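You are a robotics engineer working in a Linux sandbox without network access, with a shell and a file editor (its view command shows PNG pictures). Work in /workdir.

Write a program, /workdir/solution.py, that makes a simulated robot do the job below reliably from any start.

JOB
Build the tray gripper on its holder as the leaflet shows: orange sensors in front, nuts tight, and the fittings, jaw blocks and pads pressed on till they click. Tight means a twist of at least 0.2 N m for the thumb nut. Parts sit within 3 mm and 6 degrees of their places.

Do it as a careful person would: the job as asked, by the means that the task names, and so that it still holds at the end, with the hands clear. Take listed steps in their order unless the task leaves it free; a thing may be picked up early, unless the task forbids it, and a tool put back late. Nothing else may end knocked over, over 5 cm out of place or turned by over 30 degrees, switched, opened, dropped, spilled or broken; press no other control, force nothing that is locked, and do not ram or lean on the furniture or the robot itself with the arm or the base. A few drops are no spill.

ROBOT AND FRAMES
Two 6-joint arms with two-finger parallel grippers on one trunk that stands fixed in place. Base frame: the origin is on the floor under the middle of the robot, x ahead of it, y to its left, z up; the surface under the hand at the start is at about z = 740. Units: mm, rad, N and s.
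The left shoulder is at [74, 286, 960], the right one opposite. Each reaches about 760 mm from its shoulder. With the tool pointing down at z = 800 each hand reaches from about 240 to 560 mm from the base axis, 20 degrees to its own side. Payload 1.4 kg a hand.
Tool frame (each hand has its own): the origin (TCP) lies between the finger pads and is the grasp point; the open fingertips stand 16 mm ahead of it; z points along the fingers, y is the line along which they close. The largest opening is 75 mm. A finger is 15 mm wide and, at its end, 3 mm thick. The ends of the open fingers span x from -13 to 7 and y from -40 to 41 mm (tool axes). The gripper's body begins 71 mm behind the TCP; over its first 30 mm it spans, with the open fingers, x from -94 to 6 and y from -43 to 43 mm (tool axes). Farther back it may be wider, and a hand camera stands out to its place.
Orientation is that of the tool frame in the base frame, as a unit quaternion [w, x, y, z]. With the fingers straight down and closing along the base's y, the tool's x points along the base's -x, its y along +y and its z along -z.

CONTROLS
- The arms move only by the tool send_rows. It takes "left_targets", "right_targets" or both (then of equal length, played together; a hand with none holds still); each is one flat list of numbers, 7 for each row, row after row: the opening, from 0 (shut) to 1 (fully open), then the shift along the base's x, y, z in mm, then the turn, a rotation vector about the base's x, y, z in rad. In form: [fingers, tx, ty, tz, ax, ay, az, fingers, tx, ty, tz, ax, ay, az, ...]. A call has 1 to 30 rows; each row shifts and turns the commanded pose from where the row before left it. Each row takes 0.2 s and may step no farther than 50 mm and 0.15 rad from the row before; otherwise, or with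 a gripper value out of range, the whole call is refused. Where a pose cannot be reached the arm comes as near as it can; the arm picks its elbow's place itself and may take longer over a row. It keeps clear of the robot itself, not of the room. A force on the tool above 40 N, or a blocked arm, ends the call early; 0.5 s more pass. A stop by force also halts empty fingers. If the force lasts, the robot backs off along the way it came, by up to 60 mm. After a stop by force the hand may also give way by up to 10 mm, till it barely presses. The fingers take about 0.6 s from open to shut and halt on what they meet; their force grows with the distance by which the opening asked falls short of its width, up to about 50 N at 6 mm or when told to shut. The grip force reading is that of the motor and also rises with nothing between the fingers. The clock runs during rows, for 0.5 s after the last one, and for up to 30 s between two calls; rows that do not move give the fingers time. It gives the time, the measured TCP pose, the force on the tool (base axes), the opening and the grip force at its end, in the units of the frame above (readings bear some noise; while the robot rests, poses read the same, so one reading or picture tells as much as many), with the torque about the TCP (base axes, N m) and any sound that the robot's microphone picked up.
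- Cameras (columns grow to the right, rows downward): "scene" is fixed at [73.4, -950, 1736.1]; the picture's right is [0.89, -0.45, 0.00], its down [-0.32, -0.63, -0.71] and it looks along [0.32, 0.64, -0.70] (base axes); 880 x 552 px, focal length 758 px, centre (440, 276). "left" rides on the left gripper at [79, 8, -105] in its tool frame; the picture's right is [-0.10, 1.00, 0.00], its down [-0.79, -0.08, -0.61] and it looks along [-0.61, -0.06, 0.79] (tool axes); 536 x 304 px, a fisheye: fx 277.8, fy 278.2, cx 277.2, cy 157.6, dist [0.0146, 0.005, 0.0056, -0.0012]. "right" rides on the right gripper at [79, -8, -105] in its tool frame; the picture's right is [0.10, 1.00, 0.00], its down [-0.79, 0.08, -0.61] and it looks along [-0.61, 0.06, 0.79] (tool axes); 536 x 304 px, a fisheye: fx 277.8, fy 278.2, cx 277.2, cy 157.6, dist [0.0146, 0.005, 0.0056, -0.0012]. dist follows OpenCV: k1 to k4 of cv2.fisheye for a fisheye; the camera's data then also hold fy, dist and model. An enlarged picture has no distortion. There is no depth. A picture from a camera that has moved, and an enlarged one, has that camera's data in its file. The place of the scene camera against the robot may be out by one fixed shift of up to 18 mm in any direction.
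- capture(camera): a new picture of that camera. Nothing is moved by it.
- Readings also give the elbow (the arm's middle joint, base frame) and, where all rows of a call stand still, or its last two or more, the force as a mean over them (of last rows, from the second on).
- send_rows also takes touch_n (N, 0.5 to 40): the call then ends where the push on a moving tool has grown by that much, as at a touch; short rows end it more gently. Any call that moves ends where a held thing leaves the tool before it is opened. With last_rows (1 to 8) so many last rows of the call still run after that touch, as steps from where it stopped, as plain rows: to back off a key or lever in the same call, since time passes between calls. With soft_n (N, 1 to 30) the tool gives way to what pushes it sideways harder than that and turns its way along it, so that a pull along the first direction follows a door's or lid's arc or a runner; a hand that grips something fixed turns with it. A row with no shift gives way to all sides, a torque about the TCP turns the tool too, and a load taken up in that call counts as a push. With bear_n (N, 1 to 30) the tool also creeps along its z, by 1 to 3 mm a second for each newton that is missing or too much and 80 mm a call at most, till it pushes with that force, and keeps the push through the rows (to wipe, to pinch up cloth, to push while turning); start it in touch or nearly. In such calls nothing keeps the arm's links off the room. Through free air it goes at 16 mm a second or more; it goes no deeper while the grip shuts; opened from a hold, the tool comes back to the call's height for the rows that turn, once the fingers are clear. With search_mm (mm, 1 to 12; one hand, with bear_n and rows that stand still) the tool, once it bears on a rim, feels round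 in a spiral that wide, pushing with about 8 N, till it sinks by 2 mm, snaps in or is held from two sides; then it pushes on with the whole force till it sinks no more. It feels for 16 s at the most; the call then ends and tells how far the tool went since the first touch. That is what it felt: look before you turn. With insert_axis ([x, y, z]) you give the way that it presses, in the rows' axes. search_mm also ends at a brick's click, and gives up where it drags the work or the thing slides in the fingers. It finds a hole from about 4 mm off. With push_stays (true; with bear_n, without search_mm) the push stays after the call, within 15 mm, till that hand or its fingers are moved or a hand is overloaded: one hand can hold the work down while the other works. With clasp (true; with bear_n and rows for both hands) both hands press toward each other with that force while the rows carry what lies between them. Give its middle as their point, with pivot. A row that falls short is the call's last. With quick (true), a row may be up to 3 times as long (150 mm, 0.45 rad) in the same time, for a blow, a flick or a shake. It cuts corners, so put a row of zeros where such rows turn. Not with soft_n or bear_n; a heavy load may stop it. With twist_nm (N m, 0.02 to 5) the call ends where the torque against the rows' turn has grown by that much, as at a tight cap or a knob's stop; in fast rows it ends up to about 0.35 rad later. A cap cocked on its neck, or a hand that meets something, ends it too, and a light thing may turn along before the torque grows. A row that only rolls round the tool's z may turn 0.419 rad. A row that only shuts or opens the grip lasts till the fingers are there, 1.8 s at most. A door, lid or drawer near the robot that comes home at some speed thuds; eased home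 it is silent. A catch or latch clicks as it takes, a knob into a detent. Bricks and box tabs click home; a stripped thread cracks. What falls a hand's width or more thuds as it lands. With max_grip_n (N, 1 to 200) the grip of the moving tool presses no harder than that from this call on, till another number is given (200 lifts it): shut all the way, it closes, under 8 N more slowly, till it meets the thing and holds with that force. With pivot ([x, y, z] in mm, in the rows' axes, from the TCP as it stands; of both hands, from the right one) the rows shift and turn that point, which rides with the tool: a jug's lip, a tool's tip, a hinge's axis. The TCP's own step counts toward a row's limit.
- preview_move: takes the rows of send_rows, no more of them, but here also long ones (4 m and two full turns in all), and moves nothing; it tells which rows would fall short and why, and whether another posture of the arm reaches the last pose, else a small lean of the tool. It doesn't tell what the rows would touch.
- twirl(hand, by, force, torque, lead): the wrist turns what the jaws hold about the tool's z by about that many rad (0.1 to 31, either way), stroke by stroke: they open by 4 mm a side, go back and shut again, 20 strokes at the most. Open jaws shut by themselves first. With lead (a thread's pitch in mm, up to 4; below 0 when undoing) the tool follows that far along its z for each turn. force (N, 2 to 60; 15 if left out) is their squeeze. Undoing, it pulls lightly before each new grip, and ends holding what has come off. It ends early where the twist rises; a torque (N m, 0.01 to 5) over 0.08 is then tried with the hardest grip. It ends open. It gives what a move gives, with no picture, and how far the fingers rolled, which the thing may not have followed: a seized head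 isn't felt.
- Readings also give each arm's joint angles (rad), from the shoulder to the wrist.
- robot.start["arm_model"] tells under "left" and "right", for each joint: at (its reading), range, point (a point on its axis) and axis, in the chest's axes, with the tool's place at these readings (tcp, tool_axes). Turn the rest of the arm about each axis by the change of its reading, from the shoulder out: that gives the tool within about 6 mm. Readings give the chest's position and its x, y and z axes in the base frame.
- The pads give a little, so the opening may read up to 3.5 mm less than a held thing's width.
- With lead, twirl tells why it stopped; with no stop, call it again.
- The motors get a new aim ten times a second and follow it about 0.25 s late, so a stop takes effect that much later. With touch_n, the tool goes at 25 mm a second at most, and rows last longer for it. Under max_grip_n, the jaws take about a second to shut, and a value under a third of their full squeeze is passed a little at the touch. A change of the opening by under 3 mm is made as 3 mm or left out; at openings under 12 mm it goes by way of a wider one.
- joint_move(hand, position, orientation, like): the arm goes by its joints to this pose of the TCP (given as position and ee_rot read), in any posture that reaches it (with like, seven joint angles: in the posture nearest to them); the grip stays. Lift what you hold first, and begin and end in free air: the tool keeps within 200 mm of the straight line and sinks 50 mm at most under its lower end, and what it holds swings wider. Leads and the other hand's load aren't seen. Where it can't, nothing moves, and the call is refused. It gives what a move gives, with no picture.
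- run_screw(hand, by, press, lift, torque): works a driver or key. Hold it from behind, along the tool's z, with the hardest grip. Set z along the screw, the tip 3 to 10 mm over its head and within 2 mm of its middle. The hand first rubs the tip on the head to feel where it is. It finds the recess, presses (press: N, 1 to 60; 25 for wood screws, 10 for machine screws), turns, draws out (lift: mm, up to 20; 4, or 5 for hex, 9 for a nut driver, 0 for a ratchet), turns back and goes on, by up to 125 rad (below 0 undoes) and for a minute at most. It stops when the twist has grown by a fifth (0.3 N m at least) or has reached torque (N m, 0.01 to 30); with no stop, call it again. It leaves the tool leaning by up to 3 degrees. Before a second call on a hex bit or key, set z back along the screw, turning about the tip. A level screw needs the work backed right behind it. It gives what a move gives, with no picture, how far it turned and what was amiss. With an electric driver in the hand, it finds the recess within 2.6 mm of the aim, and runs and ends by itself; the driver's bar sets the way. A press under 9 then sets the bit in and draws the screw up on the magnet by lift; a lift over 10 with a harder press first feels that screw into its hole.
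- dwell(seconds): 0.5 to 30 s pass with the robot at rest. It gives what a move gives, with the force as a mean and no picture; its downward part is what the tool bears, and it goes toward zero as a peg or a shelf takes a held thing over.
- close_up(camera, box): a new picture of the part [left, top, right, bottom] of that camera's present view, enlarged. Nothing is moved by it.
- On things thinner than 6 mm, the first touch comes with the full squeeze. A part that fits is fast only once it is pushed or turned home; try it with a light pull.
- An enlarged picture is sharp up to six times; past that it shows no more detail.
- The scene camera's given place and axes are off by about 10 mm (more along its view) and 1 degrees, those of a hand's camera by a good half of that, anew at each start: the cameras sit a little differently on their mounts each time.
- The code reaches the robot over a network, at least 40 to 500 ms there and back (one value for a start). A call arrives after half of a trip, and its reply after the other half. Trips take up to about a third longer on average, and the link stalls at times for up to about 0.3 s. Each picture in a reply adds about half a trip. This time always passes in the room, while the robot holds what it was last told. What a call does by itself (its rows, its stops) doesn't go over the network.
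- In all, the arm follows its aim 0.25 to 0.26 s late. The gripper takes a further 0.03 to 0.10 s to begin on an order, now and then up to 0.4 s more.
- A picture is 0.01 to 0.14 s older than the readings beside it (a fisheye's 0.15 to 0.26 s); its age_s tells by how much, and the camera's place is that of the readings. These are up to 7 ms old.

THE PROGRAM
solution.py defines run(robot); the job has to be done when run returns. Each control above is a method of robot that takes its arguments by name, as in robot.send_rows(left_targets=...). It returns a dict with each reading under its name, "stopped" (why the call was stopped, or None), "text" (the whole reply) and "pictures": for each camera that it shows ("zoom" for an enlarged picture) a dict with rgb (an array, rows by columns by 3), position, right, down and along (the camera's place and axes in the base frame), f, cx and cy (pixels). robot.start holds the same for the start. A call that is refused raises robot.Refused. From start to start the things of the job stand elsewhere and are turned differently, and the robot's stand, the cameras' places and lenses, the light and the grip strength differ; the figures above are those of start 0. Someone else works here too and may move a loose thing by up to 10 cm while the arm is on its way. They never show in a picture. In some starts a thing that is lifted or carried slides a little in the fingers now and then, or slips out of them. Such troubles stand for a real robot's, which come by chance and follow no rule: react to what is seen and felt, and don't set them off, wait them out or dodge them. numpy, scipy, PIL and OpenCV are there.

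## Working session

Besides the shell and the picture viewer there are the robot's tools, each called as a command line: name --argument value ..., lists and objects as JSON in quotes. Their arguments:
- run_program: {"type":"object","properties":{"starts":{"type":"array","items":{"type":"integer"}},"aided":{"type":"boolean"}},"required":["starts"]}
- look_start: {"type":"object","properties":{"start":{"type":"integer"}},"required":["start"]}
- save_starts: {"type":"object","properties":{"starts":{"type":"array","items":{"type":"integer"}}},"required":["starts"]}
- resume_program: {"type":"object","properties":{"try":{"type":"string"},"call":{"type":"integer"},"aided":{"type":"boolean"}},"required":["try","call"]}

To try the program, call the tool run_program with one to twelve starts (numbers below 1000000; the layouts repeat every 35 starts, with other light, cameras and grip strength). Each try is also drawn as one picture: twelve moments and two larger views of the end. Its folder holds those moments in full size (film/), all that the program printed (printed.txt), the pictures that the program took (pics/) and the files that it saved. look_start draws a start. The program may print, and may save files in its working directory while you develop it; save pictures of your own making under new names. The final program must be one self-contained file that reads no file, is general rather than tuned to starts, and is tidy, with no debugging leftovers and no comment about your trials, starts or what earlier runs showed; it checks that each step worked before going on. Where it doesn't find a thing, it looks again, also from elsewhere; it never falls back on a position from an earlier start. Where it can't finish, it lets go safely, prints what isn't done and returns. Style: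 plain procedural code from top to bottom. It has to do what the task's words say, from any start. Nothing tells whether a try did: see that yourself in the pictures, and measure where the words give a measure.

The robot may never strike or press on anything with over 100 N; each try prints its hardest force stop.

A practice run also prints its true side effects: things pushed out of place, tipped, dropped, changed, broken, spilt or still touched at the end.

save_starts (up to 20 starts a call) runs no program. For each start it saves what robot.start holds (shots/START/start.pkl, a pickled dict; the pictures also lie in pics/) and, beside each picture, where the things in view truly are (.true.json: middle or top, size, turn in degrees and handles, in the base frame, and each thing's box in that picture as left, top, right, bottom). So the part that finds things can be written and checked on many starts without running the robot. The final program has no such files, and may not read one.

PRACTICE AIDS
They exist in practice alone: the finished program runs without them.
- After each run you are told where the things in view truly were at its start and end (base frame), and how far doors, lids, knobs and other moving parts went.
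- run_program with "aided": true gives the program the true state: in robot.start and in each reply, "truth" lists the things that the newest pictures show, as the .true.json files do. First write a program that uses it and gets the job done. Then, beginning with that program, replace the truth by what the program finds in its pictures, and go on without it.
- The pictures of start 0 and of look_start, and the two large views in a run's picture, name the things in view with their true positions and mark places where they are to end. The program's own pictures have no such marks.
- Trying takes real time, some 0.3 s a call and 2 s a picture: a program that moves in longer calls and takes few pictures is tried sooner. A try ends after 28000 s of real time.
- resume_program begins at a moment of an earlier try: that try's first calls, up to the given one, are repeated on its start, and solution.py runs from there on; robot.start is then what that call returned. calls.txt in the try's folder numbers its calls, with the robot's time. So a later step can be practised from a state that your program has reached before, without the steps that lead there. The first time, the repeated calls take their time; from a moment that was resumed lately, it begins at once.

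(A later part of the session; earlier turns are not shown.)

```bash
cd /workdir; cat src/60_plan.py
```

```text
# ---------------------------------------------------------------------------------- keeping clear

def finger_at(z, column):
    return np.interp(z, FINGER[::-1, 0], FINGER[::-1, column])


def hand_balls(hand):
    """Balls that fill a gripper: x, y, z, radius, and the side to which they move as it opens."""
    balls = [(x, y, -76, 15, 0) for x in (-85, -59, -32, -6) for y in (-33, -11, 11, 33)]
    balls += [(-44, 0, -110, 33, 0), (-44, 0, -140, 33, 0), (89, 8 if hand == "left" else -8, -119, 16, 0)]
    balls += [(x, 0, -119, 10, 0) for x in (0, 22, 44, 66)]
    for z in (14.8, 11.5, 7.5, 2.5, -3, -10, -18, -27, -37, -50):
        r, back = finger_at(z, 2) / 2, finger_at(z, 1)
        for x in np.linspace(back + r, 6 - r, int((6 - back - 2 * r) / (2.5 + 1.5 * r)) + 2):
            balls += [(x, side * r, z, r, side) for side in (-1, 1)]
    return np.array(balls, float)


BALLS = {hand: hand_balls(hand) for hand in HANDS}


def balls_at(hand, T, gap):
    """The centres and radii of a gripper's balls; the farther from the tips, the more room they are given."""
    balls = BALLS[hand]
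    centres = balls[:, :3] + np.multiply.outer(np.multiply.outer(gap, balls[:, 4] / 2), Y)
    return apply(T, centres), balls[:, 3] + .03 * length(balls[:, :3] - 16 * Z).clip(10, 120) - .3


def arm_balls(hand, q):
    joints = skeleton(hand, q)[1]
    elbow, cuff, wrist = (joints[..., i, None, :] for i in (2, 3, 4))
    return np.concatenate([elbow + (cuff - elbow) * np.linspace(0, 1, 6)[:, None], wrist], axis=-2), np.r_[np.full(6, 50.), 46.]


def distance_to(body, points):
    """A lower bound for how far points, in a shape's frame, are from it."""
    best = np.inf
    for planes, (low, high) in zip(body["planes"], body["boxes"]):
        boxed = length(np.maximum(0, np.maximum(low - points, points - high)))
        depth = depth_outside(planes, points)
        best = np.minimum(best, np.where(boxed > 0, np.maximum(depth, boxed), depth))
    return best


def clearance(centres, radii, obstacles, enough):
    """For each set of balls, how far it keeps from the table and the obstacles, up to enough."""
    points, radii = centres.reshape(-1, 3), np.broadcast_to(radii, centres.shape[:-1]).ravel()
    room = np.minimum(points[:, 2] - radii - TABLE, enough)
    x, y, floor, reach = points[:, 0].copy(), points[:, 1].copy(), points[:, 2] - radii - enough, radii + enough
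    for body, T in obstacles:
        corners = apply(T, body["corners"])
        low, high = corners.min(0), corners.max(0)
        near = np.flatnonzero((floor < high[2]) & (np.abs(y - (low[1] + high[1]) / 2) < reach + (high[1] - low[1]) / 2))
        near = near[np.abs(x[near] - (low[0] + high[0]) / 2) < reach[near] + (high[0] - low[0]) / 2]
        if len(near):
            room[near] = np.minimum(room[near], distance_to(body, apply(inverse(T), points[near])) - radii[near])
    return room.reshape(centres.shape[:-1]).min(-1)


def robot_clearance(hand, T, gap, obstacles, enough, load=None):
    """How far an arm with its tool at the frames T keeps from the obstacles; load: points that ride on the tool."""
    sets = [balls_at(hand, T, gap), arm_balls(hand, joints_for(hand, T)[0])]
    sets += [] if load is None else [(apply(T, load), np.zeros(len(load)))]
    return clearance(np.concatenate([s[0] for s in sets], axis=-2), np.concatenate([s[1] for s in sets]), obstacles, enough)


def bias_of(arm, read=None):
    """By how much an arm's joints truly stand off their readings."""
    read = arm["read"] if read is None else read
    return joints_for(arm["name"], locate_hand(arm, read)[0])[0] - joints_for(arm["name"], read)[0]


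def load_points(arm):
    if arm["holds"] is None:
        return None
    body = SHAPES[arm["holds"]["kind"]]
    return apply(relation(arm["holds"], arm)[0], np.vstack([body["corners"][::3], body["edges"][::4, :3]]))


def hazards():
    """Shapes and frames for the columns in which missing parts most likely are."""
    return [(shape(box((-r - 25, -r - 25, -300), (r + 25, r + 25, .3 * r), edges=False)), shift(t["last"]))
            for t in world["things"] if not t["known"] and t["last"] is not None for r in [SHAPES[t["kind"]]["radius"]]]


def shortest_route(costs):
    """The cheapest chain of stops from stop 0 to stop 1, or None."""
    best, before = costs[0].copy(), np.zeros(len(costs), int)
    for _ in range(4):
        through = best[:, None] + costs
        before = np.where(through.min(0) < best - 1e-9, through.argmin(0), before)
        best = np.minimum(best, through.min(0))
    route = [1]
    while route[0]:
        route.insert(0, before[route[0]])
    return route if np.isfinite(best[1]) else None


def stops_near(arm, T):
    """Joint values through which a tool may leave the frame T, or come to it."""
    inward, end = unit((BASE[arm["name"]] - T[:3, 3]) * [1, 1, 0]), joints_for(arm["name"], T)[0]
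    stops = [shift(up * Z + back * inward) @ T for up in (0, 40, 90, 160) for back in (0, 70, 150) if up or back]
    stops += [shift(up * Z) @ T @ shift(-45 * Z) for up in (0, 50)]
    q, margin = joints_for(arm["name"], np.array(stops), bias_of(arm))
    return [*q[margin > 0], *(np.r_[end[0], upper, 1.4, wrist, end[4] / 2, end[5]] for upper, wrist in ((0, 1.1), (.25, .5)))]


def odd_stops(arm, T, is_clear):
    """Stops in any direction that a hemmed-in tool can reach from the frame T, the highest first."""
    end = joints_for(arm["name"], T)[0]
    q = end + world["random"].normal(size=(150, 6)) * [.2, .2, .25, .3, .3, .3]
    q = np.clip(q, LOWEST + bias_of(arm), HIGHEST + bias_of(arm))
    heights = balls_at(arm["name"], skeleton(arm["name"], q)[0], 0.)[0][..., 2].min(1)
    return [stop for stop in q[np.argsort(-heights)[:90]] if is_clear(end, stop, 3)][:8]


def find_path(arm, goal, gap):
    """Joint values that lead an arm's tool to the frame goal and keep clear, or None."""
    hand, load, other = arm["name"], load_points(arm), other_arm(arm)
    obstacles, ends = bodies(but=[arm["holds"]]) + [(hand_shape(other["gap"]), pose(other))], np.array([pose(arm), goal])
    obstacles += [hazard for hazard in hazards() if robot_clearance(hand, ends, gap, [hazard], 14).min() > 2]
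    tight, low = (robot_clearance(hand, ends, gap, *args, load) - 1 for args in ((obstacles, 14), ([], 60)))

    def effort(a, b):
        tips = skeleton(hand, a)[0][..., :3, 3] - skeleton(hand, b)[0][..., :3, 3]
        return np.maximum(length(tips) / 300, np.abs(a - b).max(-1) * .9) + .15

    def is_clear(a, b, ample):
        """The room that is asked for grows from what there is at the ends; with ample room, so does the height,
        and a load stays over the table."""
        T = skeleton(hand, np.linspace(a, b, int(effort(a, b) * 30) + 2))[0]
        away = length(T[:, None, :3, 3] - ends[:, :3, 3])
        if ample > 10 and (robot_clearance(hand, T, gap, [], 60, load) < np.minimum(55, (low + .3 * away).min(1))).any():
            return False
        if ample > 3 and load is not None and within_table(T[:, :3, 3]).min() < min(50, within_table(ends[:, :3, 3]).min() - 5):
            return False
        needed = np.minimum(ample, (tight + .002 * (ample - 3) ** 2 * away).min(1))
        return (robot_clearance(hand, T, gap, obstacles, 14, load) >= needed).all()

    q = np.array([*joints_for(hand, ends)[0], *stops_near(arm, ends[0]), *stops_near(arm, ends[1])])
    for i, ample in enumerate((13, 8, 8, 3)):
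        if i == 2:
            q = np.array([*q, *odd_stops(arm, ends[0], is_clear), *odd_stops(arm, ends[1], is_clear)])
        costs, checked = effort(q[:, None], q), set()
        while route := shortest_route(costs):
            legs = [leg for leg in zip(route, route[1:]) if leg not in checked]
            if not legs:
                return q[route]
            for a, b in legs:
                checked |= {(a, b), (b, a)}
                if not is_clear(q[a], q[b], ample):
                    costs[a, b] = costs[b, a] = np.inf
                    break
    return None


# ---------------------------------------------------------------------------------- choosing grips

BACK_OFF = 42.  # how far the open hand backs off a part along the fingers


def grips_of(kind):
    """The ways to hold a part: tool frames in the part's frame, the widths and the costs."""
    if kind in world["grips"]:
        return world["grips"][kind]
    body, facts, found = SHAPES[kind], KINDS[kind], []
    for point, axis, width, halves, cost in facts["pinches"]:
        grid = np.meshgrid(*(np.linspace(-h, h, int(2 * h) + 1) for h in halves))
        pinched = np.stack(grid, axis=-1).reshape(-1, 3) + point
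        anchors = [depth * Z for depth in (2, 8, 12.5, 16.5)] + [(x, 0, 15.3 - 1 * (width <= 8)) for x in (-5, 5) if 2 in halves or width <= 8]
        for y in (axis,) if facts["sides"] > 2 else (axis, -axis):
            z = X if axis[2] else -Z
            for R in turn(np.outer(np.arange(1 if axis[2] and facts["sides"] > 2 else 40) * 9 * DEG, y)) @ np.c_[np.cross(y, z), y, z]:
                for anchor in anchors:
                    T = frame(R, point - R @ anchor)
                    u, _, w = apply(inverse(T), pinched).T
                    touching = pinched[(u < 5.6) & (u > finger_at(w, 1) + .4) & (w < 15.6) & (w > -16)]
                    hold = np.sqrt(12 * touching.var(0).sum()) if len(touching) > 2 else 0
                    if hold > 3:
                        lever = length((touching.mean(0) - body["middle"]) * (1 - np.abs(axis)))
                        found.append((T, width, cost + (14 + 4 * facts["mass"] * lever) / hold))
    frames, widths, costs = (np.array(column) for column in zip(*found))
    centres, _ = balls_at("left", frames, widths + 1.5)
    radii = BALLS["left"][:, 3] + 5 * (BALLS["left"][:, 4] == 0)
    fine = (distance_to(body, centres) - radii).min(1) > 0
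    world["grips"][kind] = {"frames": frames[fine], "widths": widths[fine], "costs": costs[fine]}
    return world["grips"][kind]


def opening_for(width, skew=0 * Z):
    return np.minimum(width + 10. + 70 * length(skew), 75.)


def skewed(thing, skew):
    """A turn of a part about its middle by a rotation vector of the base frame, in its own frame."""
    centre = SHAPES[thing["kind"]]["middle"]
    return shift(centre) @ frame(turn(skew @ pose(thing)[:3, :3])) @ shift(-centre)


def spins_of(kind, seated=False):
    sides = ROUND if seated and kind == "nut" else KINDS[kind]["sides"]
    return about(Z, np.arange(sides) * 2 * np.pi / sides)


def posture_costs(hand, tools, way_out, bias, slack=0.):
    """What it costs to work with the tool at these frames, apart from obstacles; infinite out of reach."""
    margin = joints_for(hand, tools, bias)[1] + .04 * slack
    near = margin > 0
    for T in (tools[near] @ shift(-BACK_OFF * Z), shift(way_out) @ tools[near]):
        margin[near] = np.minimum(margin[near], joints_for(hand, T, bias)[1] + .02 + .04 * slack)
    view = np.arcsin(tools[..., 2, :3] @ unit(np.array([79., 0., -105.])))
    costs = ((view - 46 * DEG) / (30 * DEG)) ** 2 + 2 * tools[..., 2, 1] ** 2 + .1 / (np.maximum(margin, 0) + .03)
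    return np.where(margin > .025, costs, np.inf)


def tool_costs(hand, tools, gaps, way_out, obstacles, slack=0.):
    """What it costs to take or leave a part with the tool at these frames; infinite where the arm cannot.
    A slack of 1 gives up the safety margins."""
    cost = posture_costs(hand, tools, way_out, bias_of(world[hand]), slack)
    gaps = np.broadcast_to(gaps, cost.shape)
    for before, after, needed in ((0 * Z, 0 * Z, 1.), (0 * Z, -BACK_OFF * Z, 4.), (way_out, 0 * Z, 2.), (0 * Z, -.4 * BACK_OFF * Z, 1.5)):
        near = np.isfinite(cost)
        if near.any():
            room = robot_clearance(hand, shift(before) @ tools[near] @ shift(after), gaps[near], obstacles, 8) - needed + 1.3 * slack
            cost[near] += np.where(room > 0, .5 / (np.abs(room) + .3), np.inf)
    return cost


def station_costs(thing, T, way_out, seated=False, slack=0., skew=0 * Z):
    """The cost of taking or leaving a part at the frame T, by arm, grip and spin of the part.
    With a skew, the fingers come turned by that rotation vector, so that they turn the part as they shut."""
    grips, obstacles = grips_of(thing["kind"]), bodies(but=[] if skew.any() else [thing])
    tools = T @ skewed(thing, skew) @ spins_of(thing["kind"], seated) @ grips["frames"][:, None]
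    gaps = opening_for(grips["widths"], skew)[:, None]
    return np.array([tool_costs(hand, tools, gaps, way_out, obstacles, slack) for hand in HANDS])


def way_out_of(thing):
    """The shift that frees a part from where it is."""
    if thing["on"] is None:
        return 30 * Z
    return pose(thing)[:3, 2] * (KINDS[thing["kind"]]["travel"] + 12)


def seat_of(step):
    return pose(step["on"]) @ step["seat"]


def way_to(step, beyond=12.):
    """The shift from a seat to where a part is clear of it by that much."""
    return seat_of(step)[:3, 2] * (KINDS[step["kind"]]["travel"] + beyond)


def free_spots(thing):
    """Open places on the table, spread over its near part."""
    grid = np.stack(np.meshgrid(np.arange(290, 561, 18.), np.arange(-468, 469, 18.), [TABLE + 5]), axis=-1).reshape(-1, 3)
    room = np.min([distance_to(body, apply(inverse(T), grid)) for body, T in bodies(but=[thing])], axis=0)
    room = np.minimum(np.minimum(room, within_table(grid) - 25) - SHAPES[thing["kind"]]["radius"], 70)
    cells = (grid[:, 0] > 420) * 100 + np.round(grid[:, 1] / 150)
    best = [np.flatnonzero(cells == c)[room[cells == c].argmax()] for c in np.unique(cells)]
    return [grid[i, :2] for i in best if room[i] > 14]


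def layovers(thing):
    """Frames in which a part may be set down on its way, with rough costs by arm and grip."""
    kind, grips, spots = thing["kind"], grips_of(thing["kind"]), free_spots(thing)
    frames, costs = [], []
    for rest, price in LAYOVERS[kind]:
        upright_round = KINDS[kind]["sides"] > 2 and abs(rest[2, 2]) > .9
        places = np.array([resting(kind, about(Z, yaw * DEG) @ rest, *spot) for spot in spots
                           for yaw in range(0, 1 if upright_round else 360, 20)])
        tools = spins_of(kind)[:None if KINDS[kind]["sides"] > 2 else 1] @ grips["frames"][:, None]
        gaps = np.broadcast_to(opening_for(grips["widths"])[:, None], tools.shape[:2])
        room = clearance(*balls_at("left", places[0] @ tools, gaps), [], 8) - 1
        cost = np.full((len(places), 2) + room.shape, np.inf, np.float32)
        for i, hand in enumerate(HANDS):
            postures = posture_costs(hand, places[:, None] @ tools[room > 0], 30 * Z, bias_of(world[hand]))
            cost[:, i][:, room > 0] = postures + .5 / (room[room > 0] + .3) + price / 2
        frames.append(places)
        costs.append(cost.min(-1))
    return np.concatenate(frames), np.concatenate(costs), np.repeat([p for _, p in LAYOVERS[kind]], [len(f) for f in frames])


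def plan(thing, seat, at_seat, shunned, slack, skew):
    """The next leg of a part's way to its seat: cost, arm, grip, where it goes and whether that is the seat."""
    kind, grips, leg = thing["kind"], grips_of(thing["kind"]), 5.
    start = station_costs(thing, pose(thing), way_out_of(thing), False, slack, skew)
    taking = start.min(-1) + grips["costs"] + shunned
    if not np.isfinite(taking.min() + at_seat.min()):
        return None
    onward, stop = at_seat.min(-1), np.full(taking.shape, -1)
    exact = {}
    if (taking + onward).min() > taking.min() + onward.min() + leg + 2:
        frames, rough, prices = layovers(thing)
        middles = apply(frames, SHAPES[kind]["middle"])
        for tries in range(31):
            rough[~np.isin(np.arange(len(frames)), list(exact))] += np.inf if tries == 30 else 0
            onward, stop, routes = at_seat.min(-1), np.full(taking.shape, -1), []
            for _ in range(3):
                leaving = (rough + (onward + grips["costs"])).reshape(len(frames), -1)
                routes.append((stop, leaving.argmin(1)))
                through = rough + (leaving.min(1) + leg)[:, None, None]
                stop = np.where(through.min(0) < onward, through.argmin(0), stop)
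                onward = np.minimum(onward, through.min(0))
            unsure, i = [], stop.flat[(taking + onward).argmin()]
            for earlier, choices in routes[::-1]:
                if i >= 0:
                    unsure += [i] * (i not in exact)
                    i = earlier.flat[choices[i]]
            for i in unsure:
                rough[(length(middles - middles[i]) < 40) & ~np.isin(np.arange(len(frames)), list(exact))] += .15
                exact[i] = station_costs(thing, frames[i], 30 * Z)
                rough[i] = exact[i].min(-1) + prices[i] / 2
            if not unsure:
                break
    h, g = np.unravel_index((taking + onward).argmin(), taking.shape)
    if not np.isfinite(taking[h, g] + onward[h, g]):
        return None
    i, spin = stop[h, g], skewed(thing, skew) @ spins_of(kind)[start[h, g].argmin()]
    target = seat @ spins_of(kind, True)[at_seat[h, g].argmin()] if i < 0 else frames[i] @ spins_of(kind)[exact[i][h, g].argmin()]
    return {"cost": taking[h, g] + onward[h, g], "arm": world[HANDS[h]], "spin": spin, "grip": grips["frames"][g],
            "width": grips["widths"][g], "slack": slack, "skew": skew, "target": target, "final": i < 0}


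def candidates(kind):
    """The parts that may be taken for a step; one that has strayed comes first."""
    parts = [t for t in things(kind) if not t["done"]]
    return [t for t in parts if t["last"] is not None][:1] or parts


def next_leg(step, shunned):
    """The part that is best taken for a step and its next leg, by bolder grips where there is no safe one. None if there is none."""
    parts, leans = candidates(step["kind"]), about(Z, np.arange(6) * np.pi / 3)[:, :3, 0]
    for slack, skews in ((0, [0 * Z]), (1, [0 * Z]), (.5, [-15 * Z, 15 * Z, *(12 * leans)]), (2, [0 * Z]),
                         (1, [-30 * Z, 30 * Z, *(24 * leans)]), (1.5, [-45 * Z, 45 * Z])) if parts else ():
        at_seat = station_costs(parts[0], seat_of(step), way_to(step), True, slack)
        legs = [(t, leg) for t in parts for skew in skews if t["on"] is None or not skew.any()
                if (leg := plan(t, seat_of(step), at_seat, shunned, slack, skew * DEG))]
        if legs:
            return min(legs, key=lambda pair: pair[1]["cost"])
    return None


def fingertip_frames(point):
    """Tool frames, in many attitudes, whose lowest fingertip corner is at a point."""
    R = np.array([about(Z, yaw * DEG) @ about(Y, (180 - tilt) * DEG) @ about(X, side * DEG)
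                  for yaw in range(0, 360, 15) for tilt in range(-54, 73, 9) for side in (-25, 0, 25)])
    return shift(point) @ R @ shift(-16 * Z + np.outer(5 * np.sign(R[:, 2, 0].round(3)), X))


def plan_nudge(thing):
    """How the shut fingertips best push a part to where it is easier to grip: arm, tool frame and shift. None if they cannot."""
    kind, T, corners, options = thing["kind"], pose(thing), corners_of(thing), []
    obstacles, firm, low = bodies(but=[thing]), bodies(but=loose_things()), corners[:, 2].min()
    for way in about(Z, np.arange(16) * np.pi / 8)[:, :3, 0]:
        start = middle(thing) + way * (((corners - middle(thing)) @ way).min() - 8)
        tools = fingertip_frames(np.r_[start[:2], low + max(1.6, .3 * np.ptp(corners[:, 2]))])
        costs = np.array([tool_costs(hand, tools, 0., 15 * Z, bodies(), 1.5) for hand in HANDS])
        for far in (15, 30, 45, 65, 90):
            there = shift(far * way) @ T
            costs = np.maximum(costs, [tool_costs(hand, shift((far + 6) * way) @ tools, 0., 15 * Z, obstacles, 1.5) for hand in HANDS])
            if not np.isfinite(costs.min()) or room_for(kind, there, firm) < min(room_for(kind, T, firm), 0) - 2:
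                break
            place = middle(thing) + far * way
            grip = (station_costs(thing, there, 30 * Z, slack=1).min(-1) + grips_of(kind)["costs"]).min()
            reach = min(length((place - BASE[hand])[:2]) for hand in HANDS)
            hand, i = np.unravel_index(costs.argmin(), costs.shape)
            if within_table(place) > 60:
                options.append((min(grip, 30) + reach / 30 + costs.min() / 3 + 3 * world["random"].random(),
                                world[HANDS[hand]], tools[i], (far + 6) * way))
    return min(options, key=lambda option: option[0])[1:] if options else None
```

```bash
cd /workdir; cat src/70_motion.py src/90_run.py
```

```text
# ---------------------------------------------------------------------------------- moving

def tool_reading(reply, hand):
    w, x, y, z = reply[hand + "_ee_rot"]
    return frame(Rotation.from_quat([x, y, z, w]).as_matrix(), reply[hand + "_position"])


def listen(reply):
    world["clicks"] += any(sound in str(reply.get("heard", "")) for sound in ("snap", "click"))


def note(reply):
    """Takes over the readings of a reply."""
    for hand in HANDS:
        arm = world[hand]
        arm.update(read=tool_reading(reply, hand), gap=reply[hand + "_finger_gap"], force=np.array(reply[hand + "_force"]))
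        if arm["holds"] and arm["gap"] < max(arm["width"] - 5, 1):
            forget(arm["holds"])
            arm["holds"] = None
    listen(reply)


def send(arm, frames=(), rest=1, shut=(), start=None, **options):
    """Sends the tool through frames, given as it would read them, with the fingers shut in those rows.
    Its aim is taken to be at start, or else where it is. Gives the last reply."""
    hand, before = arm["name"], arm["read"]
    frames = np.array([before if start is None else start, *frames])
    steps = [np.r_[b[:3, 3] - a[:3, 3], turn_vector(b[:3, :3] @ a[:3, :3].T)] for a, b in zip(frames, frames[1:])]
    rows = [[arm["opening"] * (i not in shut), *map(float, step)] for i, step in enumerate(steps + [np.zeros(6)] * rest)]
    for i in range(0, len(rows), 30):
        reply = world["robot"].send_rows(**{hand + "_targets": sum(rows[i:i + 30], [])}, **options)
        note(reply)
        if reply["stopped"]:
            break
    free = len(frames) > 1 and start is None and not reply["stopped"]
    q = joints_for(hand, frames if free else np.array([before, arm["read"]]))[0]
    for change in np.diff(q, axis=0):
        arm["lag"] = np.clip(arm["lag"] + change / .0016, -1, 1)
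    shake(arm, np.abs(q[-1] - q[0]).max(), .02)
    return reply


def set_jaws(arm, gap):
    arm["opening"] = float(gap) / 75
    return send(arm)


def glide(arm, goal, pace=14., **options):
    """Moves the tool straight to a frame, by that many mm a row."""
    start, end = arm["read"], reading_for(arm, goal)
    count = int(max(length(end[:3, 3] - start[:3, 3]) / pace, angle_between(start, end) / .08)) + 1
    return send(arm, between(start, end, count), **options)


def miss(arm, goal, point=16 * Z):
    """How far a point of the tool is from where it would be with the tool at goal, and the angle between the two."""
    T = pose(arm)
    return length(apply(T, point) - apply(goal, point)), angle_between(T, goal)


def creep(arm, goal, within, point=16 * Z):
    """Glides to a frame, and corrects once more if the joints' friction leaves the tool off it."""
    for _ in range(2):
        distance, angle = miss(arm, goal, point)
        if distance < within and angle < within * DEG:
            break
        share = 1 - .25 * (distance < 2)
        if glide(arm, pose(arm) @ twist(share * untwist(inverse(pose(arm)) @ goal)))["stopped"]:
            break


def push(arm, way, force, pace=3.):
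    """Moves the tool by up to way, until it meets that force. Tells whether it did."""
    start, count = arm["read"], int(length(way) / pace) + 1
    if send(arm, shift(np.outer(np.arange(1, count + 1) / count, way)) @ start, 0, touch_n=force)["stopped"]:
        return True
    beyond = start[:3, 3] + way - arm["read"][:3, 3]
    if length(beyond) > 2.5:
        send(arm, shift(np.outer([-.5, -1], beyond)) @ arm["read"], 0)
    return False


def lean(arm, force, point, ahead=0., wiggle=0.):
    """Goes a few mm ahead, presses with a point of the tool, wiggles sideways by so many mm, and eases off again.
    Each joint's aim is set off by just what it gives under that force, so nothing is twisted or pushed aside."""
    hand, as_read = arm["name"], arm["read"] @ inverse(pose(arm))
    force = as_read[:3, :3] @ force
    there = shift(ahead * unit(force)) @ arm["read"]
    q = joints_for(hand, there)[0]
    _, points, axes = skeleton(hand, q)
    give = np.cross(axes, apply(as_read, point) - points) @ force / STIFFNESS
    give = np.clip(q + give, np.minimum(q, LOWEST), np.maximum(q, HIGHEST)) - q
    count = int(max(length(force) / 6 + 1, np.abs(give).sum() / .1)) + 1
    aims = [*between(arm["read"], there, 2)] if ahead else []
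    aims += [*skeleton(hand, q + np.outer(np.arange(1, count + 1) / count, give))[0]]
    if wiggle:
        circle = turn(np.outer(np.arange(9) * 2 * np.pi / 5, unit(force))) @ unit(np.cross(force, X))
        aims += [*(shift(wiggle * np.r_[.5, .7, .8, .9, 1, 1, 1, 1, 0][:, None] * circle) @ aims[-1])]
    if not send(arm, aims, start=arm["read"])["stopped"]:
        send(arm, between(aims[-1], arm["read"], count), 0, start=aims[-1])


def follow(arm, path):
    """Goes along true joint values, more slowly round their corners and with a load."""
    hand, q, pace = arm["name"], [path[0]], 22 if arm["holds"] else 44
    for a, b in zip(path, path[1:]):
        T = skeleton(hand, np.linspace(a, b, 41))[0]
        turns = angle_between(T[1:], T[:-1])
        way = np.r_[0, np.cumsum(np.maximum(length(np.diff(T[:, :3, 3], axis=0)) / pace, turns / .13))]
        spent = np.r_[0, np.cumsum(np.diff(way) / np.minimum(.4 + .6 * np.minimum(way[1:], way[-1] - way[:-1]), 1))]
        q += list(np.linspace(a, b, 41)[0] + np.outer(
            np.interp(np.linspace(0, spent[-1], int(spent[-1]) + 2)[1:], spent, np.linspace(0, 1, 41)), b - a))
    biases = np.linspace(bias_of(arm), bias_of(arm, reading_for(arm, skeleton(hand, path[-1])[0])), len(q))
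    return not send(arm, skeleton(hand, np.array(q) - biases)[0][1:], rest=2)["stopped"]


def travel(arm, goal, gap=None):
    """Takes the tool to a frame on a free way, with the other arm parked. Opens empty fingers to gap on the way."""
    other = other_arm(arm)
    if not other["parked"] and goal is not None:
        travel(other, None)
    arm["parked"] = goal is None
    goal = skeleton(arm["name"], PARKED[arm["name"]])[0] if goal is None else goal
    load = arm["holds"]
    if gap is not None and gap < arm["gap"] - 20:
        set_jaws(arm, gap)
    elif gap is not None:
        arm["opening"] = float(gap) / 75
    for _ in range(2):
        path = find_path(arm, goal, max(arm["gap"], gap or 0))
        if path is None or arm["holds"] is not load:
            return False
        if follow(arm, path) and miss(arm, goal)[0] < 6:
            return arm["holds"] is load
    return False


# ---------------------------------------------------------------------------------- looking

def snap(arm, pixels=None, least=45):
    """A picture of an arm's camera: the whole view, or a close-up that takes in these pixels of it."""
    robot, hand = world["robot"], arm["name"]
    world["pictures"] += 1
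    if pixels is None:
        reply = robot.capture(camera=hand)
    else:
        size = arm["lens"]["size"]
        low, high = np.clip(pixels.min(0), 0, size), np.clip(pixels.max(0), 0, size)
        half = int(np.clip((high - low).max() / 2 + 8, least, size[1] / 2))
        centre = np.clip((low + high) / 2, half, size - half).astype(int)
        reply = robot.close_up(camera=hand, box=np.r_[centre - half, centre + half].tolist())
    listen(reply)
    return read_picture(arm, reply["pictures"][hand if pixels is None else "zoom"])


def look_at(arm, points, but=(), least=70):
    """A close-up of points in the base frame, with the bearings that it gives taken in."""
    pic = snap(arm, project(arm["lens"], apply(inverse(pose(arm["camera"])), points)), least)
    observe_fingers(pic)
    take_bearings(pic, but)
    return pic


def corners_of(thing):
    return apply(pose(thing), SHAPES[thing["kind"]]["corners"])


def missing():
    """The kinds of which some thing's place is not known, those that are easily told first."""
    return [kind for kind in KINDS if any(t["kind"] == kind and not t["known"] for t in world["things"])]


def sight(arm, T, points, obstacles=None):
    """How well, from 0 to 1, an arm's camera sees points with the tool at the frames T. With obstacles, for one frame."""
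    camera = T @ arm["camera"]["base"]
    seen = apply(inverse(camera), points)
    pixels = project(arm["lens"], seen)
    well = inside(arm["lens"], pixels, 25) * (pixels[..., 1] < arm["lens"]["centre"][1] + 20) * np.clip(1.7 - length(seen) / 300, 0, 1)
    return well if obstacles is None else well * ~hidden(camera[:3, 3], points, obstacles + [(hand_shape(75), T)])


def go_and_see(points, been, but=()):
    """Takes the camera that can do it best to a new place from which these points show. Gives its arm, or None."""
    views, obstacles = [], bodies(but)
    for arm in (world[hand] for hand in HANDS if not world[hand]["holds"]):
        q = world["random"].uniform((-1.4, -.4, .6, 0, -.8, -1.6), (1.4, 1.3, 2.4, 1.4, .8, 1.6), (6000, 6))
        tools = skeleton(arm["name"], q)[0]
        eyes = tools @ arm["camera"]["base"]
        fine = (tools[:, 2, 3] > TABLE + 90) & (tools[:, 0, 3] > 240) & (eyes[:, 2, 2] < -.5)
        tools = tools[fine & np.all([length(eyes[:, :3, 3] - eye) > 110 for eye in been + [0 * Z]], axis=0)]
        tools = tools[np.argsort(-sight(arm, tools, points).mean(1) + .1 * length(tools[:, :3, 3] - points.mean(0)) / 300)[:60]]
        tools = tools[robot_clearance(arm["name"], tools, 75., bodies() + hazards(), 30) > 25][:14]
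        views += [(sight(arm, T, points, obstacles).mean() + .05 * (not arm["parked"]), arm, T) for T in tools]
    for _, arm, T in sorted(views, key=lambda view: -view[0])[:3]:
        if travel(arm, T, 75):
            been.append(pose(arm["camera"])[:3, 3])
            return arm
    return None


def lookout_points():
    """The points of TABLE_GRID, lifted out of the fixtures."""
    covered = np.any([distance_to(body, apply(inverse(T), TABLE_GRID)) < 2 for body, T in bodies()], axis=0)
    return TABLE_GRID + 24 * covered[:, None] * Z


def inspect(arm, pic):
    """Recognises the fixtures in a whole view, and loose parts in close-ups of the spots that are left."""
    observe_fingers(pic)
    if take_bearings(pic):
        forget_the_gone(pic)
    free = recognise(pic, [kind for kind in missing() if kind in FIXTURES])
    note_table(pic)
    eye = pose(arm["camera"])[:3, 3]
    world["unseen"] *= 1 - .8 * sight(arm, pose(arm), lookout_points(), bodies())
    for pixels, _ in blobs(pic, (free > 1) & (pic["colours"][0][..., GREEN] == 0))[:14]:
        distance = length(table_points(pic, pixels).mean(0) - eye)
        if not missing() or distance > 480 or (free[tuple(pixels.astype(int).T[::-1])] > 0).mean() < .4:
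            continue
        close = snap(arm, pixels, int(np.clip(18000 / distance, 45, 70)))
        take_bearings(close)
        recognise(close, missing())
        free = open_pixels(pic)


def inspect_for(arm, pic, thing):
    """Takes close-ups of the places in a whole view at which a fallen part may lie."""
    body, tried = SHAPES[thing["kind"]], []
    for fit in fallen_fits(pic, thing["kind"], []):
        place = apply(fit["T"], body["middle"])
        if len(tried) < 4 and all(length(place - other) > 30 for other in tried):
            tried.append(place)
            if find_fallen(look_at(arm, apply(fit["T"], body["corners"]), least=55), thing, [fit["T"]]):
                return


def viewpoints():
    """Tool frames, high over the table, from which the cameras see all of it."""
    rows = ((270, 990, 0), (400, 975, 12), (500, 955, 28))
    order = ((0, 170), (0, 420), (1, 420), (1, 170), (2, 170), (2, 420))
    return [(world[hand], shift((rows[i][0], side * y, rows[i][1])) @ about(Y, (180 - rows[i][2]) * DEG))
            for hand, side in (("right", -1), ("left", 1)) for i, y in order]


def survey():
    """Looks over the whole table for all things."""
    for arm, T in viewpoints():
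        if missing() and travel(arm, T, 75):
            inspect(arm, snap(arm))
    seek(KINDS, 5)


def seek(kinds, views):
    """Looks where missing things are most likely to be, from ever new places and ever less strictly, until all of these kinds are found."""
    been = []
    for _ in range(views):
        lost = [t for t in world["things"] if t["kind"] in kinds and not t["known"]]
        if not lost:
            return
        points = lookout_points()
        odds = sum(.05 if t["last"] is None else .004 + np.exp(-.5 * (length((points - t["last"])[:, :2]) / 75) ** 2) for t in lost)
        odds = odds * world["unseen"] * (within_table(points) > -1)
        if arm := go_and_see(world["random"].choice(points, 120, p=odds / odds.sum()), been):
            pic = snap(arm)
            inspect(arm, pic)
            for thing in lost:
                if not thing["known"] and thing["kind"] not in FIXTURES:
                    inspect_for(arm, pic, thing)
        world["lenience"] = min(world["lenience"] + .015, .1)


# ---------------------------------------------------------------------------------- the job

def begin(robot):
    """Sets up the estimate from the first readings and pictures."""
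    world.clear()
    world.update(robot=robot, x=np.zeros(0), P=np.zeros((0, 0)), random=np.random.default_rng(0), pictures=0, clicks=0, grips={},
                 lenience=0., green=np.zeros(len(TABLE_GRID)),
                 unseen=np.where((np.abs(TABLE_GRID[:, 1]) < 520) & (TABLE_GRID[:, 0] < 740), 1, .1))
    for hand in HANDS:
        world[hand] = {"kind": "hand", "name": hand, "at": new_errors(ARM_MEAN, np.diag(ARM_SIGMA ** 2)), "holds": None,
                       "lag": np.zeros(6), "green": np.array([-.25, -.16, 4.6]), "opening": 1., "parked": False}
    note(robot.start)
    for hand in HANDS:
        arm, data = world[hand], robot.start["pictures"][hand]
        arm.update(camera=new_thing("camera"), lens=lens_of(data))
        put(arm["camera"], arm, inverse(arm["read"]) @ camera_frame(data), spread(np.zeros(3), 5, .6))
    world["things"] = [new_thing(kind) for kind in FIXTURES + tuple(step[0] for step in STEPS)]
    world["steps"] = [{"kind": kind, "place": place, "under": under, "part": None} for kind, place, under in STEPS]
    for hand in HANDS:
        pic = read_picture(world[hand], robot.start["pictures"][hand])
        observe_fingers(pic)
        take_bearings(pic)
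        recognise(pic, FIXTURES)
        note_table(pic)


def take_a_leg(step, thing, leg):
    """Takes a part to its seat, or a leg of its way there. Tells whether that went as planned."""
    if not take(thing, leg):
        return False
    if not leg["final"]:
        return set_down(leg["arm"], leg["target"])
    if install(leg["arm"], step) and make_fast(thing, step):
        step["part"], thing["done"] = thing, True
    return thing["done"]


def fit_part(step):
    """Brings a part to its seat, and tries again in other ways after a mishap. Tells whether it sits there."""
    kind, grips = step["kind"], grips_of(step["kind"])
    shunned, mishaps, world["lenience"] = np.zeros((2, len(grips["frames"]))), 0, 0.
    for _ in range(24):
        seek([kind], 20)
        choice = next_leg(step, shunned)
        loose = [t for t in candidates(kind) if t["on"] is None]
        if choice is None and not loose:
            return False
        if choice is None or mishaps >= 3 and choice[0]["on"] is None:
            mishaps = 0
            if not nudge(choice[0] if choice else loose[0]):
                forget(choice[0] if choice else loose[0])
            continue
        thing, leg = choice
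        worked = take_a_leg(step, thing, leg)
        if step["part"] or leg["arm"]["holds"] and not put_away(leg["arm"]):
            break
        if not worked:
            mishaps += leg["slack"] > 0
            world["lenience"] = min(world["lenience"] + .015, .1)
            shunned[HANDS.index(leg["arm"]["name"])] += 1.5 * (grips["frames"][:, :3, 2] @ leg["grip"][:3, 2] > .97)
    return step["part"] is not None


def build():
    """Goes through the leaflet's steps for as long as they succeed."""
    survey()
    for step in world["steps"]:
        if step["part"] is None:
            below = [s for s in world["steps"] if s["kind"] == step["under"]]
            under = min(below, key=lambda s: length(s["place"][:3, 3] - step["place"][:3, 3]), default=None)
            step["on"] = under["part"] if under else things("holder")[0]
            step["seat"] = inverse(under["place"]) @ step["place"] if under else step["place"]
            if not fit_part(step):
                break


def finish():
    """Puts down whatever is still held, takes the hands clear and says what is not done."""
    for arm in (world[hand] for hand in HANDS):
        if arm["holds"]:
            put_away(arm)
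        if not arm["parked"] and not travel(arm, None):
            back_off(arm)
    undone = [step["kind"] for step in world["steps"] if step["part"] is None]
    print("Not in place: " + ", ".join(undone) if undone else "The tray gripper is built.")


def run(robot):
    begin(robot)
    try:
        build()
    except robot.Refused as refusal:
        print("The robot refused a move:", refusal)
    finish()
```

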